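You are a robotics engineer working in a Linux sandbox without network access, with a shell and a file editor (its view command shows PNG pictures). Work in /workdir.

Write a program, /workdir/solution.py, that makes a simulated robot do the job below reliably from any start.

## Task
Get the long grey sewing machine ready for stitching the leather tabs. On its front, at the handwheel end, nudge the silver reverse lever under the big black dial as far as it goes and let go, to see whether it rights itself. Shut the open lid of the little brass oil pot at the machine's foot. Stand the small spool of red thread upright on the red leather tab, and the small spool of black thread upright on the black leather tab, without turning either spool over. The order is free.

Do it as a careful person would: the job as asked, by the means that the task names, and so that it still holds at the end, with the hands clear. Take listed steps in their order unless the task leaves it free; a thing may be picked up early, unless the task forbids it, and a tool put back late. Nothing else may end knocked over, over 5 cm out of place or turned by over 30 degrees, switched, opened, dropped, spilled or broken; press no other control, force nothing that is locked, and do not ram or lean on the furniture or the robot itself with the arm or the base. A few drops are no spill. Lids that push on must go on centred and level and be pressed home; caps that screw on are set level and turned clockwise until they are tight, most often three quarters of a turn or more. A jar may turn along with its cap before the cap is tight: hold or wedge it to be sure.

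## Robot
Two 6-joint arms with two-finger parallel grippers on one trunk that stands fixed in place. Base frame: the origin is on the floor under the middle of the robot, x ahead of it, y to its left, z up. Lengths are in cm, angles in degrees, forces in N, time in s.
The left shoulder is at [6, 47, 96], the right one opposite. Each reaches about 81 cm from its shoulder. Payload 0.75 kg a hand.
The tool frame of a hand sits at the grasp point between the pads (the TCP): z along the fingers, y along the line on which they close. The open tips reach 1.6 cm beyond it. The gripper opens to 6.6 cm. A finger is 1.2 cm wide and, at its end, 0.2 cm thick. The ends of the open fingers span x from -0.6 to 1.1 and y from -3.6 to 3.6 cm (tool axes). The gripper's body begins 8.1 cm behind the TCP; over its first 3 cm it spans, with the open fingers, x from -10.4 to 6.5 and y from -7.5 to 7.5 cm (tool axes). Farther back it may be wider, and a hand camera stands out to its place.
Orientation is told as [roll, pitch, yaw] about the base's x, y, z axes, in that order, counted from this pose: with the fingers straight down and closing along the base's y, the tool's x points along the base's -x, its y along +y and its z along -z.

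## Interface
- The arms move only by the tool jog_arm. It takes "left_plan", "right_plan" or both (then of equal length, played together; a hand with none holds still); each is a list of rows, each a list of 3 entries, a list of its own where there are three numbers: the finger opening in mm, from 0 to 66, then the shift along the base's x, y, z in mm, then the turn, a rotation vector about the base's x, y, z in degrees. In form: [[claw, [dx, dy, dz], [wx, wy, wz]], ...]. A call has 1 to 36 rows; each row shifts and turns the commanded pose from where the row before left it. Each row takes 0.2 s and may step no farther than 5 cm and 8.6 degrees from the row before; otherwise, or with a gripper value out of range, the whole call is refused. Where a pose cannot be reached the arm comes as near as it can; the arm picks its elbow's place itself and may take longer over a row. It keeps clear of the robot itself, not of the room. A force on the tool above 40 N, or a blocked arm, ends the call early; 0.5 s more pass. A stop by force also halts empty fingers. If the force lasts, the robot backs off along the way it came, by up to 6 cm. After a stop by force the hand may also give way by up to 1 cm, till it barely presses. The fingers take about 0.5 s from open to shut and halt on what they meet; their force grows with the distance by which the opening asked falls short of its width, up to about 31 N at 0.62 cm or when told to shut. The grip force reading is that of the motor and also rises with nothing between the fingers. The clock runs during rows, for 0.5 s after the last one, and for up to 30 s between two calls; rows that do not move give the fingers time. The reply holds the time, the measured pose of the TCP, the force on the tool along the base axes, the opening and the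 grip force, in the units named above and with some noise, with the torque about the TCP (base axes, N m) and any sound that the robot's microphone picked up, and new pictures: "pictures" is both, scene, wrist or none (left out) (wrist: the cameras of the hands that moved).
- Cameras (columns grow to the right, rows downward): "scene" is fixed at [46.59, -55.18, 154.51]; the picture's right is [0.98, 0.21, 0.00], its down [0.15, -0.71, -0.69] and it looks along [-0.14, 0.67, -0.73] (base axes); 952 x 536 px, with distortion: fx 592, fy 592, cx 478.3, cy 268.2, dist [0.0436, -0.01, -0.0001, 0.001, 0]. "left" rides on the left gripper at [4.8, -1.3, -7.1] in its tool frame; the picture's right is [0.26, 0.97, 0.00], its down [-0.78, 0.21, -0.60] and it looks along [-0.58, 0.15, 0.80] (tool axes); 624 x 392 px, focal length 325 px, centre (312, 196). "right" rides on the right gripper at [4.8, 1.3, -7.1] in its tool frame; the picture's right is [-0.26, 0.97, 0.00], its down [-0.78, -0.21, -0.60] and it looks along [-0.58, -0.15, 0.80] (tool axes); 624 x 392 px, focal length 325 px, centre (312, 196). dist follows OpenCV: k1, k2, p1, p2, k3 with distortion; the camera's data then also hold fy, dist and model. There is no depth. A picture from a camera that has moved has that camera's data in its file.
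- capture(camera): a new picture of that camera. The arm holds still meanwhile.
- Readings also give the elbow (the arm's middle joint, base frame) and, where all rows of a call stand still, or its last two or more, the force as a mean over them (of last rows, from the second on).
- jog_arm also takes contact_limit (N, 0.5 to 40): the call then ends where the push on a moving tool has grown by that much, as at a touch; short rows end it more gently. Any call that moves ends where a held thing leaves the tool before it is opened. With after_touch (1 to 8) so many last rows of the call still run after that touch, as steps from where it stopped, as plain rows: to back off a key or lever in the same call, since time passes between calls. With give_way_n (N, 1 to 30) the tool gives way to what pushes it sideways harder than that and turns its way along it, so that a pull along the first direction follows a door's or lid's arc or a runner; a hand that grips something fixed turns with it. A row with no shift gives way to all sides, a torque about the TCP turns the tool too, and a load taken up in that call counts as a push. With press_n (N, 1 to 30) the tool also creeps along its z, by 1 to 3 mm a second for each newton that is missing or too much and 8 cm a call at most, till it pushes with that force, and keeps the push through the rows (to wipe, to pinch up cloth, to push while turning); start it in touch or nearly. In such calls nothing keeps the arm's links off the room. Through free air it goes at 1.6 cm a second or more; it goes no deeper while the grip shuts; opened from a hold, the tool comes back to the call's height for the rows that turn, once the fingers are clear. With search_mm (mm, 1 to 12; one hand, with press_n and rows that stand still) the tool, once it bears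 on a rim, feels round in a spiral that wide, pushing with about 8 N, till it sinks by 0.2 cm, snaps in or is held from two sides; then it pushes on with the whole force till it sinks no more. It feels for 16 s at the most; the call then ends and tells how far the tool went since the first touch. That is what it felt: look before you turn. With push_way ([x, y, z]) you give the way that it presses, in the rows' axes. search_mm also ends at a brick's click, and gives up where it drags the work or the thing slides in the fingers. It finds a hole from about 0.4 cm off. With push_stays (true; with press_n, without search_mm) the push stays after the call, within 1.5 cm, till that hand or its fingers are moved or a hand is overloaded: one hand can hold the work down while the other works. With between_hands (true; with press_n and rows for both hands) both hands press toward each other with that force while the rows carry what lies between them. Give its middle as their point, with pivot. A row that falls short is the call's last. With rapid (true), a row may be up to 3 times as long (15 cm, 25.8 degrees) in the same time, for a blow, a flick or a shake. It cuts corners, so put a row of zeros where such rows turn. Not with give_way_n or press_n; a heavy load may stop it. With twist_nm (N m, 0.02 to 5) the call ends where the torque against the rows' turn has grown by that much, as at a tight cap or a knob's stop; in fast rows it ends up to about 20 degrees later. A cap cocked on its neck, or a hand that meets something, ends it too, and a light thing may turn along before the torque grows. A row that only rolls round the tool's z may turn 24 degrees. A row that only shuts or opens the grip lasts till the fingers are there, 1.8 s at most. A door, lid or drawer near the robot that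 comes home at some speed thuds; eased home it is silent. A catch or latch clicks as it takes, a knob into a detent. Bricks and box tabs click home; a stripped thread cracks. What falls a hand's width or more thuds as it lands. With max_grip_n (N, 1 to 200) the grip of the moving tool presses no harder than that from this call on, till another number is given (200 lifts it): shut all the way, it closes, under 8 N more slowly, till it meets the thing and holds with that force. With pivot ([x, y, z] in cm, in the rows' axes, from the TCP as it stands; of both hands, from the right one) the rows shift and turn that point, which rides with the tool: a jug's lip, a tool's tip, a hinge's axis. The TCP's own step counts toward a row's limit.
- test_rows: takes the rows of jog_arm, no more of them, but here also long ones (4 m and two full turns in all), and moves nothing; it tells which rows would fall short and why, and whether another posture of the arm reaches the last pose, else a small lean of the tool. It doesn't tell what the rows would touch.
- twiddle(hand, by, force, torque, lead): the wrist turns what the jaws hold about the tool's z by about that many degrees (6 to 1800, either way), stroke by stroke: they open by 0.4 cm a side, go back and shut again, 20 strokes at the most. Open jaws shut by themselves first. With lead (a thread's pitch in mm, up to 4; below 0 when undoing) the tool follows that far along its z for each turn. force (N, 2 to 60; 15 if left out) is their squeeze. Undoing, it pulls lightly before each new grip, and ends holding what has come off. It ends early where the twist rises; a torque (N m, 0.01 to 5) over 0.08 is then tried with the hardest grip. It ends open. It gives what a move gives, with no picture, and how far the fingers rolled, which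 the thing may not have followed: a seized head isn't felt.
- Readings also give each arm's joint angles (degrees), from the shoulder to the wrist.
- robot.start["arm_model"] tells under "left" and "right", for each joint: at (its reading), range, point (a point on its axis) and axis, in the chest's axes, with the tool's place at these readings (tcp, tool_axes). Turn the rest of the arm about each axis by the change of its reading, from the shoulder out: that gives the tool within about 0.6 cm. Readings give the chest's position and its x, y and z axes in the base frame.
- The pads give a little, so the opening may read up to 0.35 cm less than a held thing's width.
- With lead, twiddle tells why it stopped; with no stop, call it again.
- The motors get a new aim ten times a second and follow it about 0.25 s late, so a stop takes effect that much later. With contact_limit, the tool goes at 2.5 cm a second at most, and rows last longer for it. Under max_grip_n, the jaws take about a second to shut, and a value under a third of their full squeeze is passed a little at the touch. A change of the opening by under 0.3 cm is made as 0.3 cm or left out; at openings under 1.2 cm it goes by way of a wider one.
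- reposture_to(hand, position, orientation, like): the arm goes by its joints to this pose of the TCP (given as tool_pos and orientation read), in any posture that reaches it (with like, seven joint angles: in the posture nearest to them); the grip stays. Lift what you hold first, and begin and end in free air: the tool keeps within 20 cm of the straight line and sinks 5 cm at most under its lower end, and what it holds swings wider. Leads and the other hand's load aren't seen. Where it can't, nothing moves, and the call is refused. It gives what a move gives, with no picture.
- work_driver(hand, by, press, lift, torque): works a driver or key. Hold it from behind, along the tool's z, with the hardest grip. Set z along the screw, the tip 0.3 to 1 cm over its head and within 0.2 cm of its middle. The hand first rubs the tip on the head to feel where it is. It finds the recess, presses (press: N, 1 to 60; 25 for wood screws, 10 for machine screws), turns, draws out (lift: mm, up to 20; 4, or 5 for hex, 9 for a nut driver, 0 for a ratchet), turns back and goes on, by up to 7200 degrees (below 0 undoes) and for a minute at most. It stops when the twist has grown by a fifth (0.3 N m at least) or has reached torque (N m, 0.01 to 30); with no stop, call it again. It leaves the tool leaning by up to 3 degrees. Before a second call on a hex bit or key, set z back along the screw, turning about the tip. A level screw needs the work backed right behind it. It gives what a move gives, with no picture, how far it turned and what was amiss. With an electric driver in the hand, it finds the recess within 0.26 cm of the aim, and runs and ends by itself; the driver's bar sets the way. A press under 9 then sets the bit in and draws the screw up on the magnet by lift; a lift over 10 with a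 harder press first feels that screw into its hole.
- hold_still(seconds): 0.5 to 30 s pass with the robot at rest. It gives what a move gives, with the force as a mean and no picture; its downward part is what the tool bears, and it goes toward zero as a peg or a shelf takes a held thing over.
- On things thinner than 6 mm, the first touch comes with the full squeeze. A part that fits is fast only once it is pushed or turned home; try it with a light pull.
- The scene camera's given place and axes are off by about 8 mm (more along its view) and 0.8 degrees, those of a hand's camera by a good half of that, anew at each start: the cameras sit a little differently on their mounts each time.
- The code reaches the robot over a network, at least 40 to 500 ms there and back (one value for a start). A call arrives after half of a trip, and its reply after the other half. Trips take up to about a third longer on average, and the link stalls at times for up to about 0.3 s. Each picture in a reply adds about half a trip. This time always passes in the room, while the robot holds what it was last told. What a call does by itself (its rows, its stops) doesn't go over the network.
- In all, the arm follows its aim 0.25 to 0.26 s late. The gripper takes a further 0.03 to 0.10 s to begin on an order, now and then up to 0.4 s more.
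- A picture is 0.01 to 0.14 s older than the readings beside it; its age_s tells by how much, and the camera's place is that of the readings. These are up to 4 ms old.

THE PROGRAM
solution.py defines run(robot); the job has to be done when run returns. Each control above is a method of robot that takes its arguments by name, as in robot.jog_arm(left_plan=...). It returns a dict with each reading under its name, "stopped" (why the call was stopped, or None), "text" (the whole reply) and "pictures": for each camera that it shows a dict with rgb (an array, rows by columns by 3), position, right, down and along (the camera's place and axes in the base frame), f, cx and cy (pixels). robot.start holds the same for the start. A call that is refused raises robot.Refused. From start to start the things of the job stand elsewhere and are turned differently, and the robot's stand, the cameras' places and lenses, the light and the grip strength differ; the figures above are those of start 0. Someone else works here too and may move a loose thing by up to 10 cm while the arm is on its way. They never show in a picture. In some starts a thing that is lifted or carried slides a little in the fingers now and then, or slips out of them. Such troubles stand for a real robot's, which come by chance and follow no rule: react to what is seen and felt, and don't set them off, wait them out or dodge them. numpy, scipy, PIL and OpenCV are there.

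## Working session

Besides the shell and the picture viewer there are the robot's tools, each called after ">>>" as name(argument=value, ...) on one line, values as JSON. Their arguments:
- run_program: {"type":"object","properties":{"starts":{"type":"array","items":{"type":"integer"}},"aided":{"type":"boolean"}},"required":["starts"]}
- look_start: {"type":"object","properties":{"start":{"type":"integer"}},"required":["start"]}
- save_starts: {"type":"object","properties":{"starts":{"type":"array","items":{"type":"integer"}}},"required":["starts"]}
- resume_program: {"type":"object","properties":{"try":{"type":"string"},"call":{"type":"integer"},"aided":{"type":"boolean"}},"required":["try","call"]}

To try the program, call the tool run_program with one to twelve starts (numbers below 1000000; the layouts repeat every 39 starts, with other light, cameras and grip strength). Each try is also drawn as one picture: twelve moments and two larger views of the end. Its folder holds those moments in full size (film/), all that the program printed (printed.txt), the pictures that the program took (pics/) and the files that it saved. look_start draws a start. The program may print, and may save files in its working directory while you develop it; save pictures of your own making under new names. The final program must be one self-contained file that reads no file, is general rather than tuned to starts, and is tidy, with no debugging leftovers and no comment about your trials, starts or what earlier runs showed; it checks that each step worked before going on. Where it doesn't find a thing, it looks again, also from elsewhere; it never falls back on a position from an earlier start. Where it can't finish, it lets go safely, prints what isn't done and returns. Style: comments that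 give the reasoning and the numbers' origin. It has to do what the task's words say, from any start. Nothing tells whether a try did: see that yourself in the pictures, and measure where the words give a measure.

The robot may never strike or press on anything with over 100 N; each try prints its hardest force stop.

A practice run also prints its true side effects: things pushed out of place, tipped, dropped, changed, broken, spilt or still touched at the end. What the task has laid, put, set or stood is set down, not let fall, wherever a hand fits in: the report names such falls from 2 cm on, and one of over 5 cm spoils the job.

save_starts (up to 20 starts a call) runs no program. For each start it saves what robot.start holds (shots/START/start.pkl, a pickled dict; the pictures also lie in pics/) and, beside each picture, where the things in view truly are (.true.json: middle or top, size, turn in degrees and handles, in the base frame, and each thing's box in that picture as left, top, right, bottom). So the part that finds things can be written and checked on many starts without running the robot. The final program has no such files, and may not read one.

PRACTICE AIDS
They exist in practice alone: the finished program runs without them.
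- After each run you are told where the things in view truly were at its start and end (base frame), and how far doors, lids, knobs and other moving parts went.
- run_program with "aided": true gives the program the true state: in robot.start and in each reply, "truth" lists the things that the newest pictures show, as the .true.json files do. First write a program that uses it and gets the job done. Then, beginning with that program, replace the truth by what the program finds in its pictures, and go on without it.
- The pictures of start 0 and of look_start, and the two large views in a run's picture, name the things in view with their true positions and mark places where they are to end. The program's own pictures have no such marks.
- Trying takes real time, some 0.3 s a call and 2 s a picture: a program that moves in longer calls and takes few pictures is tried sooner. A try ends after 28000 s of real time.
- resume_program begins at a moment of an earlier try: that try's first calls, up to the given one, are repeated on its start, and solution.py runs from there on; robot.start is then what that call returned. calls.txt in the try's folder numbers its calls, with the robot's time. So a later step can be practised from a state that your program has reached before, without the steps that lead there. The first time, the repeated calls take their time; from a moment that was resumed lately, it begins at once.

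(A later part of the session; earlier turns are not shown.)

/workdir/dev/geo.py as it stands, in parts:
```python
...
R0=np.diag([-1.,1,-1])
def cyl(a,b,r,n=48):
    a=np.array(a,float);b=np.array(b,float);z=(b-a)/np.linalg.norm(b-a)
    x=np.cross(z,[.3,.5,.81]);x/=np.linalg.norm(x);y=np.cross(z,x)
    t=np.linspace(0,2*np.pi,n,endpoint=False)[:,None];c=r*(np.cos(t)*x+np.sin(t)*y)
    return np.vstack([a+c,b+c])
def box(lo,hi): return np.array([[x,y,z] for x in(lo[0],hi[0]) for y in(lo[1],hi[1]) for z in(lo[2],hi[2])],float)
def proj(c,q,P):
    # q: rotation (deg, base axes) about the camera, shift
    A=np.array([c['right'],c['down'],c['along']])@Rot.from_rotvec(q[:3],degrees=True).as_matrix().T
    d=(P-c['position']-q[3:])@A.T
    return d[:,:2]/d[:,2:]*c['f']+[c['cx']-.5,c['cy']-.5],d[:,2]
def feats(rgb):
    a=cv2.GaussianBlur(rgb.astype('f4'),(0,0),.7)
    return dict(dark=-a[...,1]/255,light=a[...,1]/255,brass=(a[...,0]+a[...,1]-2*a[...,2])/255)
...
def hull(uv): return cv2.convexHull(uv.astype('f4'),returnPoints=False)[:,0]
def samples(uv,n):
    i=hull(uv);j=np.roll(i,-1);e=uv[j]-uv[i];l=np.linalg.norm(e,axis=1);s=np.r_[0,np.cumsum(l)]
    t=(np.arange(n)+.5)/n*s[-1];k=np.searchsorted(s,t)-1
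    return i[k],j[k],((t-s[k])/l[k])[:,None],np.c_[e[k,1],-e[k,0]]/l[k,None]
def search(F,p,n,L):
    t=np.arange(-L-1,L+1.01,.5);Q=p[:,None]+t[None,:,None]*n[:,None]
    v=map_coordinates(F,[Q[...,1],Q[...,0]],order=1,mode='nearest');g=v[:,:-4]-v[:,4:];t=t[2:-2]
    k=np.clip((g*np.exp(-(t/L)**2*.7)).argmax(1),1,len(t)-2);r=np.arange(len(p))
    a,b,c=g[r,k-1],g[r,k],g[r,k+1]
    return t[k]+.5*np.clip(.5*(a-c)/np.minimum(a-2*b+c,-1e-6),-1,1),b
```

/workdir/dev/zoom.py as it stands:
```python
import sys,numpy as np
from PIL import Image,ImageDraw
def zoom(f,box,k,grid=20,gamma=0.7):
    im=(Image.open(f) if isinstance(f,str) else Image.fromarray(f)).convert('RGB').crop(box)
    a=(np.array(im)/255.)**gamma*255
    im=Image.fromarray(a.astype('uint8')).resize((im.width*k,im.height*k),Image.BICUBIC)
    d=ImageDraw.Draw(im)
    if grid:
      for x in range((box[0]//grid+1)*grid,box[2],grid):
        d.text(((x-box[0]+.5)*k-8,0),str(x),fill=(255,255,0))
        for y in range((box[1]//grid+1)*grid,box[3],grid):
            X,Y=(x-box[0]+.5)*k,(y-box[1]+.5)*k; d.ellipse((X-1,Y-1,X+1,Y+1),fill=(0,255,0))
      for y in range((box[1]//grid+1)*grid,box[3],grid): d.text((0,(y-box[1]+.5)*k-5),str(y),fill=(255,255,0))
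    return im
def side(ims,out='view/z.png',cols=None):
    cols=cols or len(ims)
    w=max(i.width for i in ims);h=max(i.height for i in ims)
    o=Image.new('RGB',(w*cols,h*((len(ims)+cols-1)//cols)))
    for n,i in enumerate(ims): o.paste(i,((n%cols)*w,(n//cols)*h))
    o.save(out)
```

View /workdir/view/z.png

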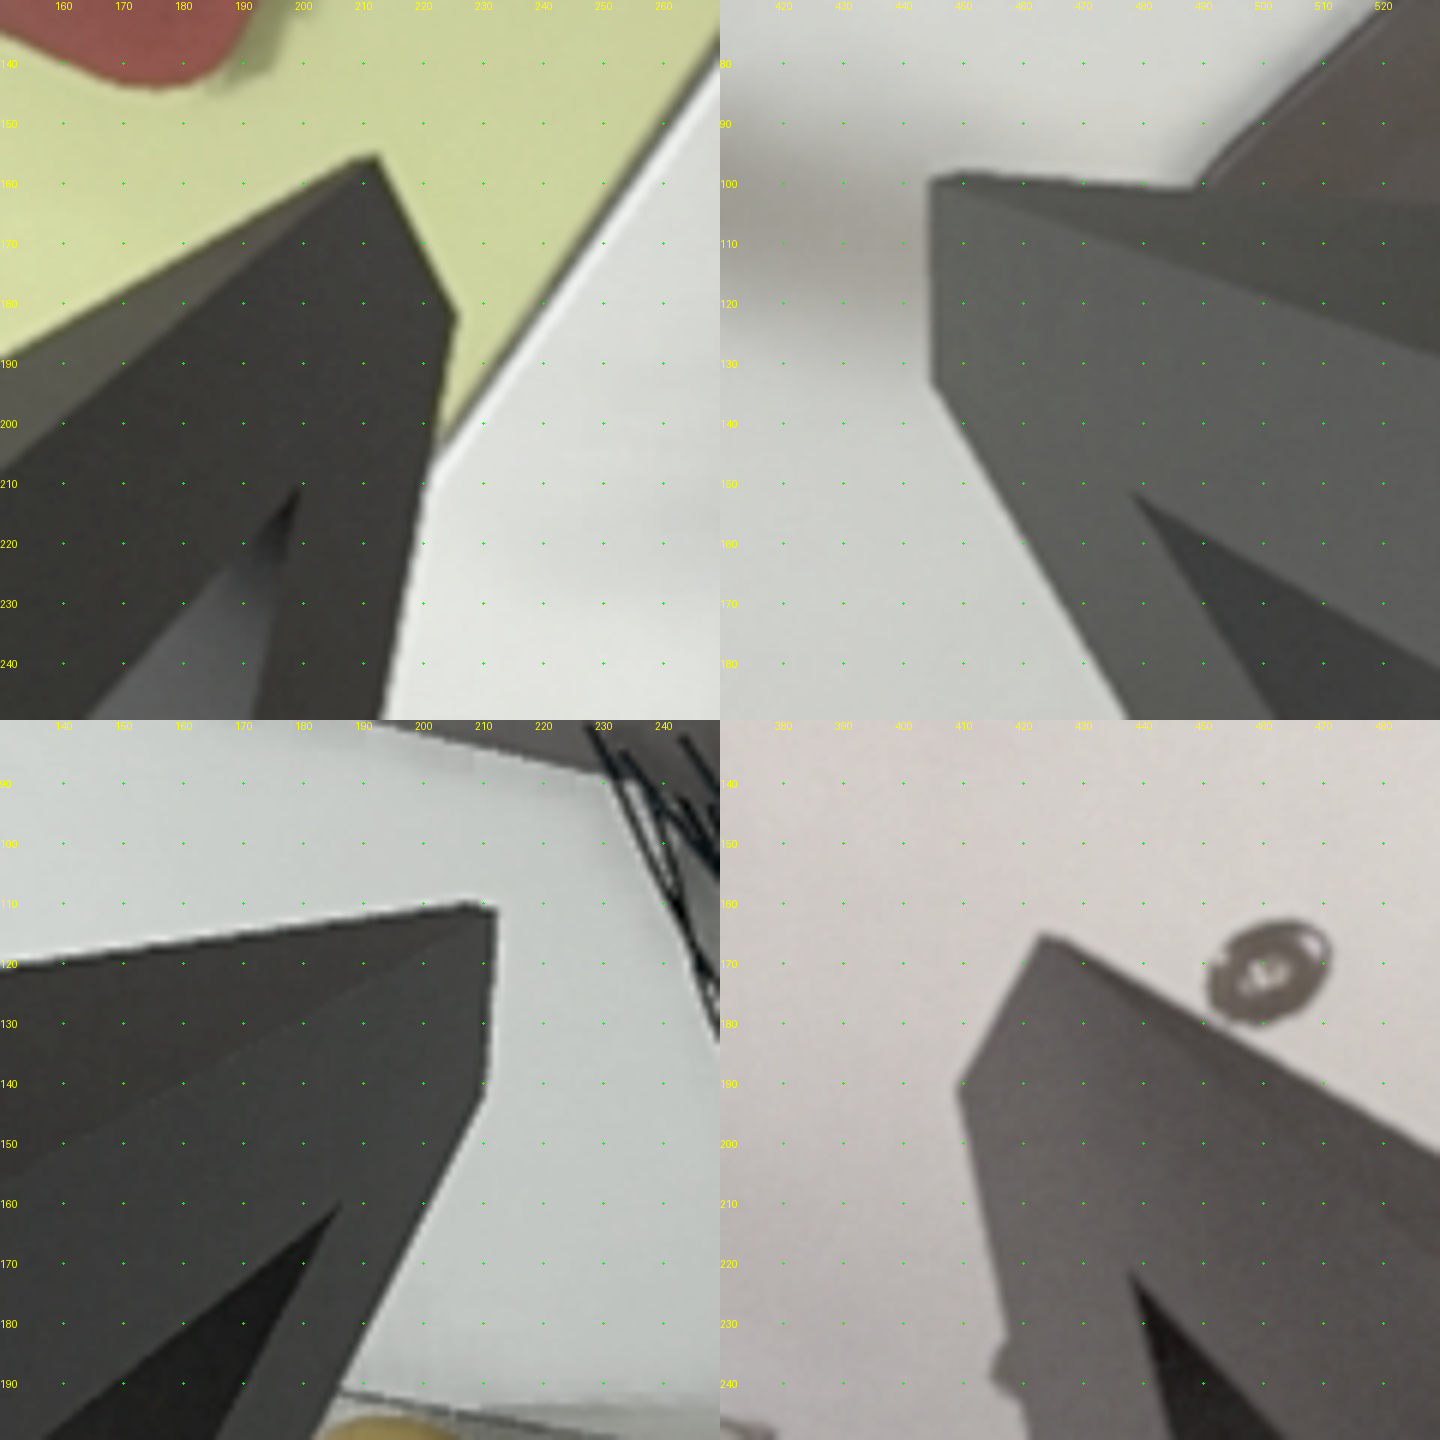

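```bash
cd /workdir; cat > dev/geo2.py <<'E'
from geo import *
P=[]
for s in range(26):
    d=pickle.load(open(f'shots/{s}/start.pkl','rb'))
    for side_ in('left','right'):
        sg=1 if side_=='left' else -1
        c=dict(d['pictures'][side_]);c.update(position=np.array([4.82,-1.27*sg,-7.12]),right=np.array([.256*sg,.9667,0]),along=np.array([-.577,.153*sg,.8022]))
        c['down']=np.cross(c['along'],c['right']);P.append((s,side_,c))
G=dict(x0=-.5,x1=.5,zt=1.6,yi=3.3,th=.15,b0=-.7,b1=.7,bt=1.2,yb=3.3)
ZB=-1.0
def finger(G,sg):
    return np.array([[x,sg*y,G['zt']] for x in(G['x0'],G['x1']) for y in(G['yi'],G['yi']+G['th'])]+[[x,sg*y,ZB] for x in(G['b0'],G['b1']) for y in(G['yb'],G['yb']+G['bt'])])
Q=np.zeros((len(P),6));Fs=[feats(p[2]['rgb']) for p in P]
keys=['x0','x1','zt','b0','b1','bt']
for it,Ls in enumerate([26,20,14,10,6,4,3,2]):
    obs=[]
    for n,(s,sd,c) in enumerate(P):
        o=[]
        for sg in(1,-1):
            X=finger(G,sg);uv,z=proj(c,Q[n],X);i,j,f,nr=samples(uv,70);p=uv[i]*(1-f)+uv[j]*f
            d,g=search(Fs[n]['dark'],p,nr,Ls);ok=(g>.05)&((i<4)|(j<4))
            o.append((sg,i[ok],j[ok],f[ok],nr[ok],(p+d[:,None]*nr)[ok]))
        obs.append(o)
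    def r1(n,q,g):
        out=[]
        for sg,i,j,f,nr,m in obs[n]:
            X=finger(g,sg);e=((proj(P[n][2],q,X[i]*(1-f)+X[j]*f)[0]-m)*nr).sum(1)
            out.append(np.sign(e)*np.sqrt(np.log1p((e/max(.7,Ls/4))**2)))
        return np.concatenate(out+[q[:3]/.3,q[3:]/.3])
    for k in range(2):
        for n in range(len(P)): Q[n]=least_squares(lambda q:r1(n,q,G),Q[n],max_nfev=6).x
        Q[:,3:]-=Q[:,3:].mean(0)
        x=least_squares(lambda x:np.concatenate([r1(n,Q[n],{**G,**dict(zip(keys,x))}) for n in range(len(P))]),[G[k] for k in keys],max_nfev=6).x
        G.update(zip(keys,x))
print({k:round(float(v),3) for k,v in G.items()});print(Q.std(0).round(2),Q[::2].mean(0).round(2),Q[1::2].mean(0).round(2),abs(Q).max(0).round(2));print(Q[:2].round(2))
ims=[]
for n in range(0,36,1):
    c=P[n][2];im=np.ascontiguousarray(c['rgb']).copy()
    for sg in(1,-1):
        uv,z=proj(c,Q[n],finger(G,sg));cv2.polylines(im,[(uv[hull(uv)]*16).astype('i4')],True,(0,255,0),1,cv2.LINE_AA,4)
    ims.append(Image.fromarray(im[70:270,100:530]))
side(ims[:20],cols=4)
E
time python3 dev/geo2.py
```

```text
{'x0': -0.314, 'x1': 0.673, 'zt': 1.376, 'yi': 3.3, 'th': 0.15, 'b0': -0.739, 'b1': 1.288, 'bt': 0.778, 'yb': 3.3}
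[0.58 0.22 0.3  0.32 0.34 0.67] [ 0.38  0.06  0.15  0.04  0.15 -0.07] [-0.59 -0.04  0.04 -0.04 -0.15  0.07] [1.15 0.62 0.85 0.9  0.78 1.99]
[[ 0.99  0.28 -0.3   0.41 -0.3  -0.63]
 [-0.23 -0.16 -0.28 -0.27 -0.6   0.15]]
real	0m7.786s
user	0m10.181s
sys	0m0.431s
```

View /workdir/view/z.png

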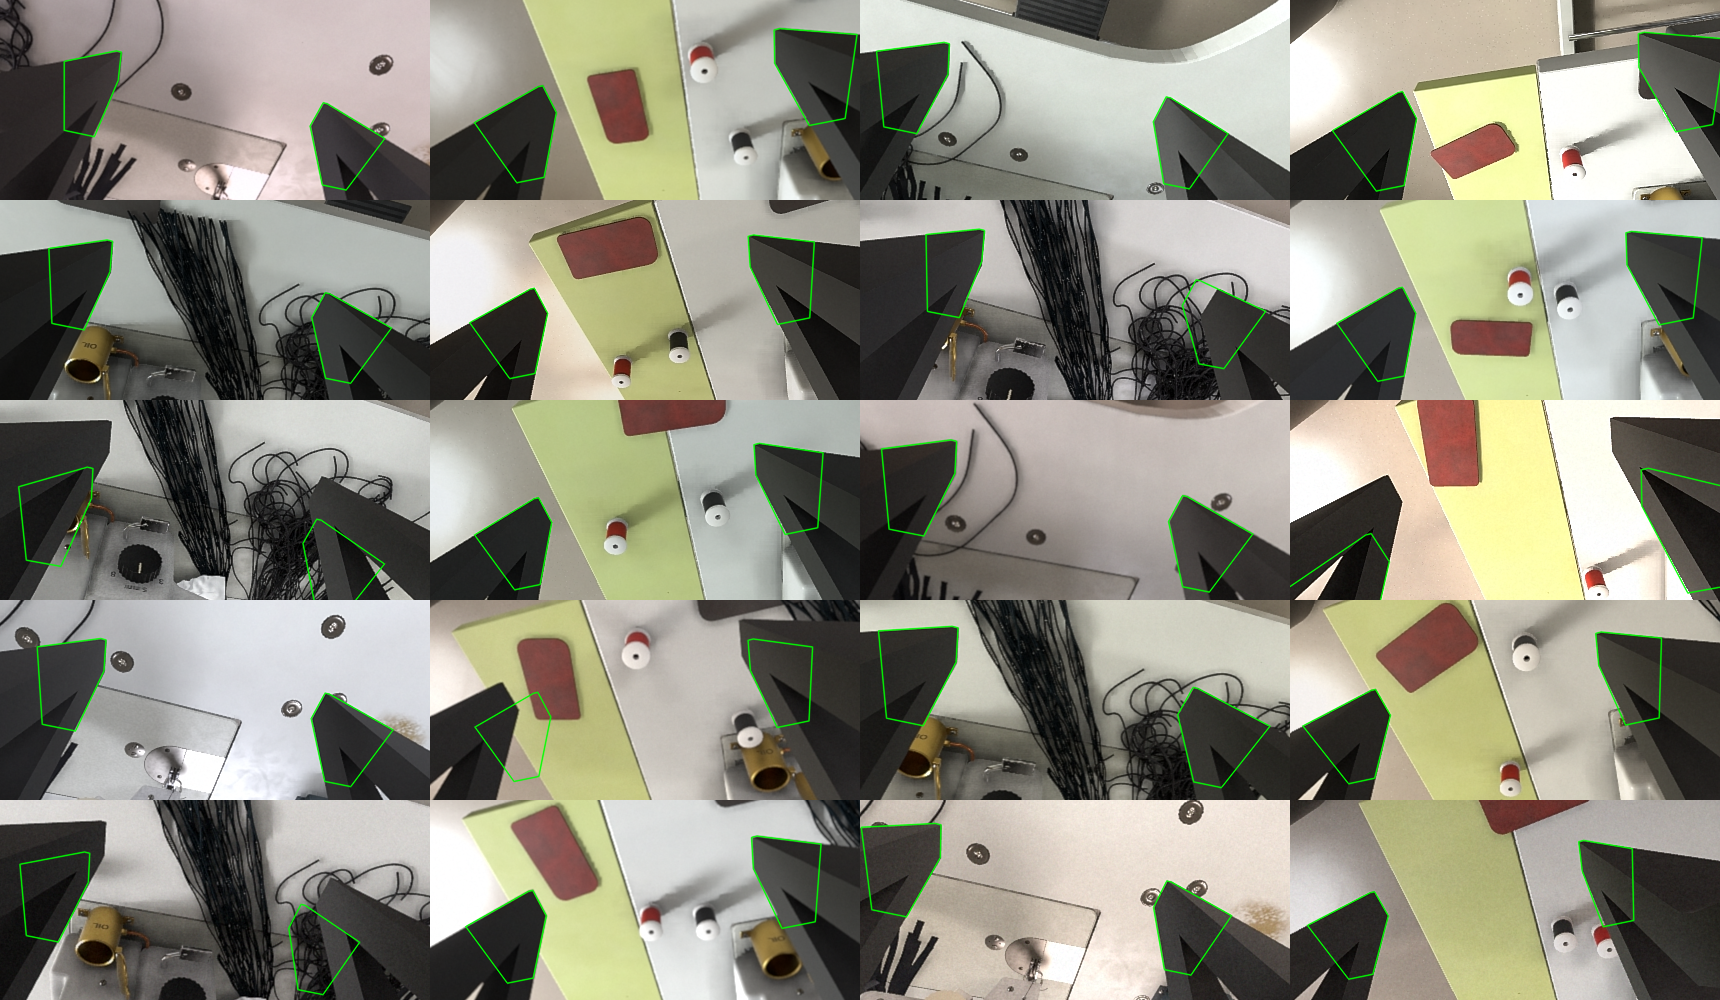

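```bash
cd /workdir; python3 - <<'E'
import re
s=open('dev/geo2.py').read()
s=s.replace("keys=['x0','x1','zt','b0','b1','bt']","""keys=['x0','x1','yi','yb','b0','b1','bt']
G.update(x0=-.45,x1=.55,yi=3.4,yb=3.35,b0=-.8,b1=1.2,bt=.85)
g=np.arange(-1.2,1.21,.1);S=np.stack(np.meshgrid(g,g,g),-1).reshape(-1,3)
for n,(s,sd,c) in enumerate(P):
    sc=0
    for sg in(1,-1):
        X=finger(G,sg);uv,z=proj(c,Q[n],X);i,j,f,nr=samples(uv,36);k=(i<4)|(j<4);Y=(X[i]*(1-f)+X[j]*f)[k];nr=nr[k]
        p=proj(c,np.zeros(6),(Y[None]-S[:,None]).reshape(-1,3))[0].reshape(len(S),-1,2)
        F=np.log(.05+Fs[n]['light'])
        v=[map_coordinates(F,[(p+e*nr)[...,1],(p+e*nr)[...,0]],order=1,mode='nearest') for e in(-3,3)]
        sc=sc+np.clip(v[1]-v[0],-.3,.6).mean(1)
    Q[n,3:]=S[sc.argmax()]
""").replace("[26,20,14,10,6,4,3,2]","[6,5,4,3,3,2,2,2]").replace("q[:3]/.3,","q[:3]/.1,")
open('dev/geo2.py','w').write(s)
E
time python3 dev/geo2.py
```

```text
{'x0': -0.172, 'x1': 0.823, 'zt': 1.6, 'yi': 3.29, 'th': 0.15, 'b0': -0.95, 'b1': 1.4, 'bt': 0.956, 'yb': 3.452}
[0.11 0.05 0.17 0.43 0.31 0.5 ] [ 0.02  0.01  0.03  0.05  0.07 -0.05] [-0.09  0.    0.13 -0.05 -0.07  0.05] [0.27 0.11 0.4  1.41 0.83 1.15]
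[[ 0.27  0.04 -0.36  0.6  -0.41 -0.37]
 [ 0.1  -0.01 -0.12 -0.14 -0.5   0.34]]
real	0m11.513s
user	0m18.073s
sys	0m0.523s
```

```bash
cd /workdir; python3 - <<'E'
s=open('dev/geo2.py').read()
a=s.index("    for k in range(2):");b=s.index("print({k:round")
s=s[:a]+"""    nk=len(keys)
    H=np.zeros((nk+6*len(P),)*2);bb=np.zeros(len(H));qual=[]
    for n in range(len(P)):
        def rr(x):
            g={**G,**dict(zip(keys,x[:nk]))}
            return np.concatenate([((proj(P[n][2],x[nk:],finger(g,sg)[i]*(1-f)+finger(g,sg)[j]*f)[0]-m)*nr).sum(1) for sg,i,j,f,nr,m in obs[n]])
        x=np.r_[[G[k] for k in keys],Q[n]];e=rr(x);J=np.array([(rr(x+1e-4*v)-e)/1e-4 for v in np.eye(len(x))]).T
        w=1/(1+(e/max(.7,Ls/4))**2)/9;qual.append((abs(e)<1).sum())
        if it>5 and qual[-1]<50: w*=0
        ix=np.r_[0:nk,nk+6*n:nk+6*n+6];pr=np.r_[[1e-3]*nk,[1/.27**2]*3,[1/.35**2]*3]
        H[np.ix_(ix,ix)]+=J.T@(J*w[:,None])+np.diag(pr);bb[ix]+=J.T@(w*e)+pr*np.r_[[0]*nk,Q[n]]
    dx=-np.linalg.solve(H,bb);Q+=dx[nk:].reshape(-1,6);G.update({k:G[k]+d for k,d in zip(keys,dx)})
print(qual);print(np.sqrt(np.diag(np.linalg.inv(H)))[:nk].round(2))
"""+s[b:]
s=s.replace("[6,5,4,3,3,2,2,2]","[8,8,6,6,5,4,3,3,2,2,2,2]").replace("x0=-.45,x1=.55,yi=3.4,yb=3.35,b0=-.8,b1=1.2,bt=.85","x0=-.3,x1=.7,yi=3.35,yb=3.35,b0=-.8,b1=1.3,bt=.85").replace("'x1','yi','yb'","'x1','zt','yb'").replace("yi=3.35,yb","yi=float(sys.argv[1]),yb")
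open('dev/geo2.py','w').write(s)
E
python3 dev/geo2.py 3.4; python3 dev/geo2.py 3.3
```

```text
[np.int64(77), np.int64(86), np.int64(84), np.int64(81), np.int64(70), np.int64(88), np.int64(57), np.int64(89), np.int64(2), np.int64(88), np.int64(83), np.int64(87), np.int64(85), np.int64(76), np.int64(66), np.int64(84), np.int64(64), np.int64(80), np.int64(79), np.int64(84), np.int64(86), np.int64(76), np.int64(84), np.int64(78), np.int64(77), np.int64(80), np.int64(68), np.int64(86), np.int64(5), np.int64(85), np.int64(77), np.int64(87), np.int64(85), np.int64(86), np.int64(52), np.int64(87), np.int64(6), np.int64(81), np.int64(13), np.int64(89), np.int64(84), np.int64(81), np.int64(6), np.int64(86), np.int64(67), np.int64(79), np.int64(68), np.int64(82), np.int64(76), np.int64(0), np.int64(59), np.int64(88)]
[0.05 0.05 0.05 0.02 0.07 0.06 0.08]
{'x0': -0.258, 'x1': 0.77, 'zt': 1.777, 'yi': 3.4, 'th': 0.15, 'b0': -1.201, 'b1': 1.314, 'bt': 1.168, 'yb': 3.645}
[0.07 0.03 0.12 0.37 0.3  0.36] [ 0.01 -0.    0.01 -0.02 -0.07  0.04] [-0.02  0.    0.05  0.02 -0.05 -0.04] [0.16 0.07 0.25 1.19 0.87 0.87]
[[ 0.16  0.04 -0.18  0.68 -0.49 -0.41]
 [ 0.14  0.   -0.12 -0.09 -0.5   0.29]]
[np.int64(81), np.int64(85), np.int64(86), np.int64(80), np.int64(70), np.int64(88), np.int64(55), np.int64(87), np.int64(49), np.int64(87), np.int64(83), np.int64(87), np.int64(84), np.int64(77), np.int64(59), np.int64(85), np.int64(67), np.int64(81), np.int64(80), np.int64(84), np.int64(86), np.int64(78), np.int64(84), np.int64(80), np.int64(75), np.int64(75), np.int64(68), np.int64(84), np.int64(5), np.int64(85), np.int64(82), np.int64(89), np.int64(85), np.int64(87), np.int64(48), np.int64(87), np.int64(6), np.int64(83), np.int64(2), np.int64(88), np.int64(82), np.int64(78), np.int64(9), np.int64(84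), np.int64(68), np.int64(76), np.int64(4), np.int64(83), np.int64(79), np.int64(0), np.int64(6), np.int64(87)]
[0.05 0.05 0.05 0.02 0.07 0.06 0.08]
{'x0': -0.11, 'x1': 0.888, 'zt': 1.525, 'yi': 3.3, 'th': 0.15, 'b0': -0.969, 'b1': 1.377, 'bt': 1.093, 'yb': 3.525}
[0.07 0.03 0.12 0.35 0.29 0.33] [ 0.01 -0.   -0.01 -0.02 -0.05  0.03] [-0.02  0.    0.05  0.02 -0.08 -0.03] [0.15 0.07 0.25 1.15 0.81 0.84]
[[ 0.15  0.04 -0.19  0.66 -0.45 -0.39]
 [ 0.14  0.   -0.12 -0.08 -0.53  0.29]]
```

```bash
cd /workdir; cat > dev/geo3.py <<'E'
from geo import *
G,Q=pickle.load(open('dev/geo1.pkl','rb'))
L=pickle.load(open('runs/003_start0/log.pkl','rb'))
P={t:(r['pictures'][s],Q[n]) for n,(t,s,r) in enumerate([x for x in L if x[0] in('b','c','d','e','f','g','r1','r2','r3')])}
def hit(t,uv,ax,val):
    c,q=P[t];A=np.array([c['right'],c['down'],c['along']])@Rot.from_rotvec(q[:3],degrees=True).as_matrix().T
    d=np.array([(uv[0]-c['cx']+.5)/c['f'],(uv[1]-c['cy']+.5)/c['f'],1])@A;o=c['position']+q[3:]
    return (o+d*(val-o[ax])/d[ax]).round(2)
for uv in[(502,100),(595,109),(485,124),(565,133)]: print(hit('f',uv,2,87.45))
print('lid tip',hit('f',(357,234),0,53.0),'hinge',hit('f',(335,120),0,52.8))
for uv in[(250,58),(222,150),(248,160),(213,298),(202,380),(390,75),(560,160)]: print(uv,hit('f',uv,0,55.9))
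B=[box([51.1,16.5,87.1],[53.3,20.5,87.45]),box([55.9,1.2,82.2],[68.5,22.5,88.8]),box([55.9,2.8,82.2],[68.5,30,105]),cyl([61.2,-2.6,98.4],[61.2,.3,98.4],5.2)]
ims=[]
def wire(im,c,q,X):
    uv,z=proj(c,q,X)
    if z.min()<1:return
    if len(X)==8:
        for i in range(8):
            for b in(1,2,4):
                if not i&b: cv2.line(im,tuple((uv[i]*16).astype(int)),tuple((uv[i|b]*16).astype(int)),(0,255,0),1,cv2.LINE_AA,4)
    else: cv2.polylines(im,[(uv[hull(uv)]*16).astype('i4')],True,(0,255,0),1,cv2.LINE_AA,4)
for t in('b','d','f','r1'):
    c,q=P[t];im=c['rgb'].copy()
    for X in B: wire(im,c,q,X)
    ims.append(Image.fromarray(im))
import json
for s in(0,21):
    c=pickle.load(open(f'shots/{s}/start.pkl','rb'))['pictures']['scene'];T=json.load(open(f'shots/{s}/pics/000_scene.true.json'))['things']
    T=[x for x in T if x['name'] in('thread spool','stitch length dial','handwheel')]
    q=least_squares(lambda q:np.r_[(proj(c,q,np.array([x['centre'] for x in T]))[0]-[[(x['box'][0]+x['box'][2])/2,(x['box'][1]+x['box'][3])/2] for x in T]).ravel(),q*2],np.zeros(6)).x
    im=c['rgb'].copy()
    for X in B: wire(im,c,q,X)
    ims.append(Image.fromarray(im[170:366,500:812]).resize((624,392),Image.BICUBIC))
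side(ims,cols=3)
E
python3 dev/geo3.py
```

```text
[51.27 16.63 87.45]
[51.22 20.33 87.45]
[53.4  16.71 87.45]
[53.36 20.39 87.45]
lid tip [53.   11.27 94.25] hinge [52.8   9.21 88.6 ]
(250, 58) [55.9   2.09 82.92]
(222, 150) [55.9   2.06 89.95]
(248, 160) [55.9   3.91 90.35]
(213, 298) [55.9   4.07 98.67]
(202, 380) [ 55.9    4.66 102.67]
(390, 75) [55.9  11.68 83.18]
(560, 160) [55.9  21.6  87.61]
```

View /workdir/view/z.png

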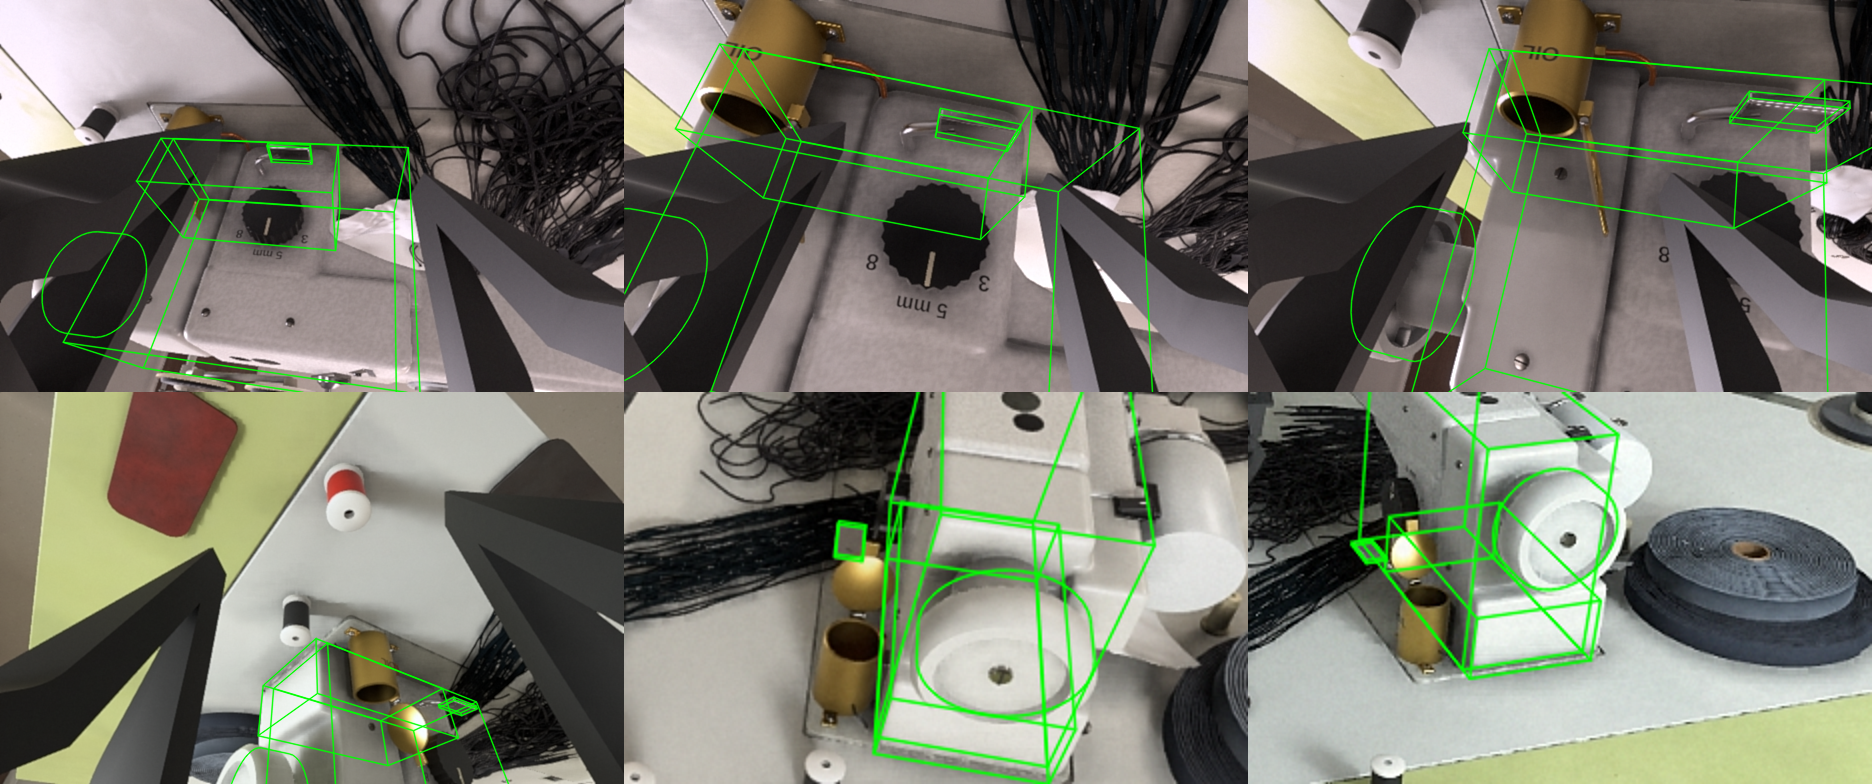

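```bash
cd /workdir; cat > dev/geo4.py <<'E'
from geo import *
def wire(im,c,X,col=(0,255,0),k=1,o=(0,0)):
    uv,z=proj(c,np.zeros(6),X)
    if z.min()<1:return
    r=(((uv-[c['cx'],c['cy']])/c['f'])**2).sum(1)[:,None];uv=(uv-[c['cx'],c['cy']])*(1+c['dist'][0]*r+c['dist'][1]*r*r)+[c['cx'],c['cy']]
    uv=(uv-o)*k
    for i in range(8):
        for b in(1,2,4):
            if not i&b: cv2.line(im,tuple((uv[i]*16).astype(int)),tuple((uv[i|b]*16).astype(int)),col,1,cv2.LINE_AA,4)
H=[box([-2.5,-7.5,-11],[2.5,7.5,-8.1]),box([3,-2.5,-11],[6.5,2.5,-6.5]),box([-10.4,-2.5,-12.5],[-5,2.5,-8.1]),box([-1.3,3.3,-8.1],[1.5,6.3,-3]),box([-1.3,-6.3,-8.1],[1.5,-3.3,-3])]
ims=[]
for s,sd in[(4,'left'),(0,'right'),(3,'right'),(5,'right'),(21,'right'),(7,'right')]:
    d=pickle.load(open(f'shots/{s}/start.pkl','rb'));c=d['pictures']['scene'];R=Rot.from_euler('xyz',d[sd+'_orientation'],degrees=True).as_matrix()@R0;p=np.array(d[sd+'_tool_pos'])
    u=proj(c,np.zeros(6),(p+[0,0,8])[None])[0][0];h=int(15*c['f']/np.linalg.norm(p+[0,0,8]-c['position']));o=(u-h).astype(int);k=560/(2*h)
    im=np.array(zoom(c['rgb'],(o[0],o[1],o[0]+2*h,o[1]+2*h),1,0,.5).resize((560,560),Image.BICUBIC))
    for X in H: wire(im,c,X@R.T+p,k=k,o=o)
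    ims.append(Image.fromarray(im))
side(ims,cols=3)
# deck corners: front right in starts 1 and 2; front left in 1, 2, 5
def ray(s,uv):
    c=pickle.load(open(f'shots/{s}/start.pkl','rb'))['pictures']['scene'];x=(np.array(uv)-[c['cx'],c['cy']])/c['f'];r=x@x;x=x/(1+c['dist'][0]*r+c['dist'][1]*r*r)
    d=x[0]*c['right']+x[1]*c['down']+c['along'];return c['position'],d/np.linalg.norm(d)
def tri(rs):
    A=sum(np.eye(3)-np.outer(d,d) for o,d in rs);return np.linalg.solve(A,sum((np.eye(3)-np.outer(d,d))@o for o,d in rs))
print(tri([ray(1,(558,157)),ray(5,(682,22)),ray(0,(468,108))]),tri([ray(1,(126,478)),ray(4,(358,66))]))
E
python3 dev/geo4.py
```

```text
[17.32474929 61.41000862 81.89109967] [ 18.41549754 -60.37663333  82.16667831]
```

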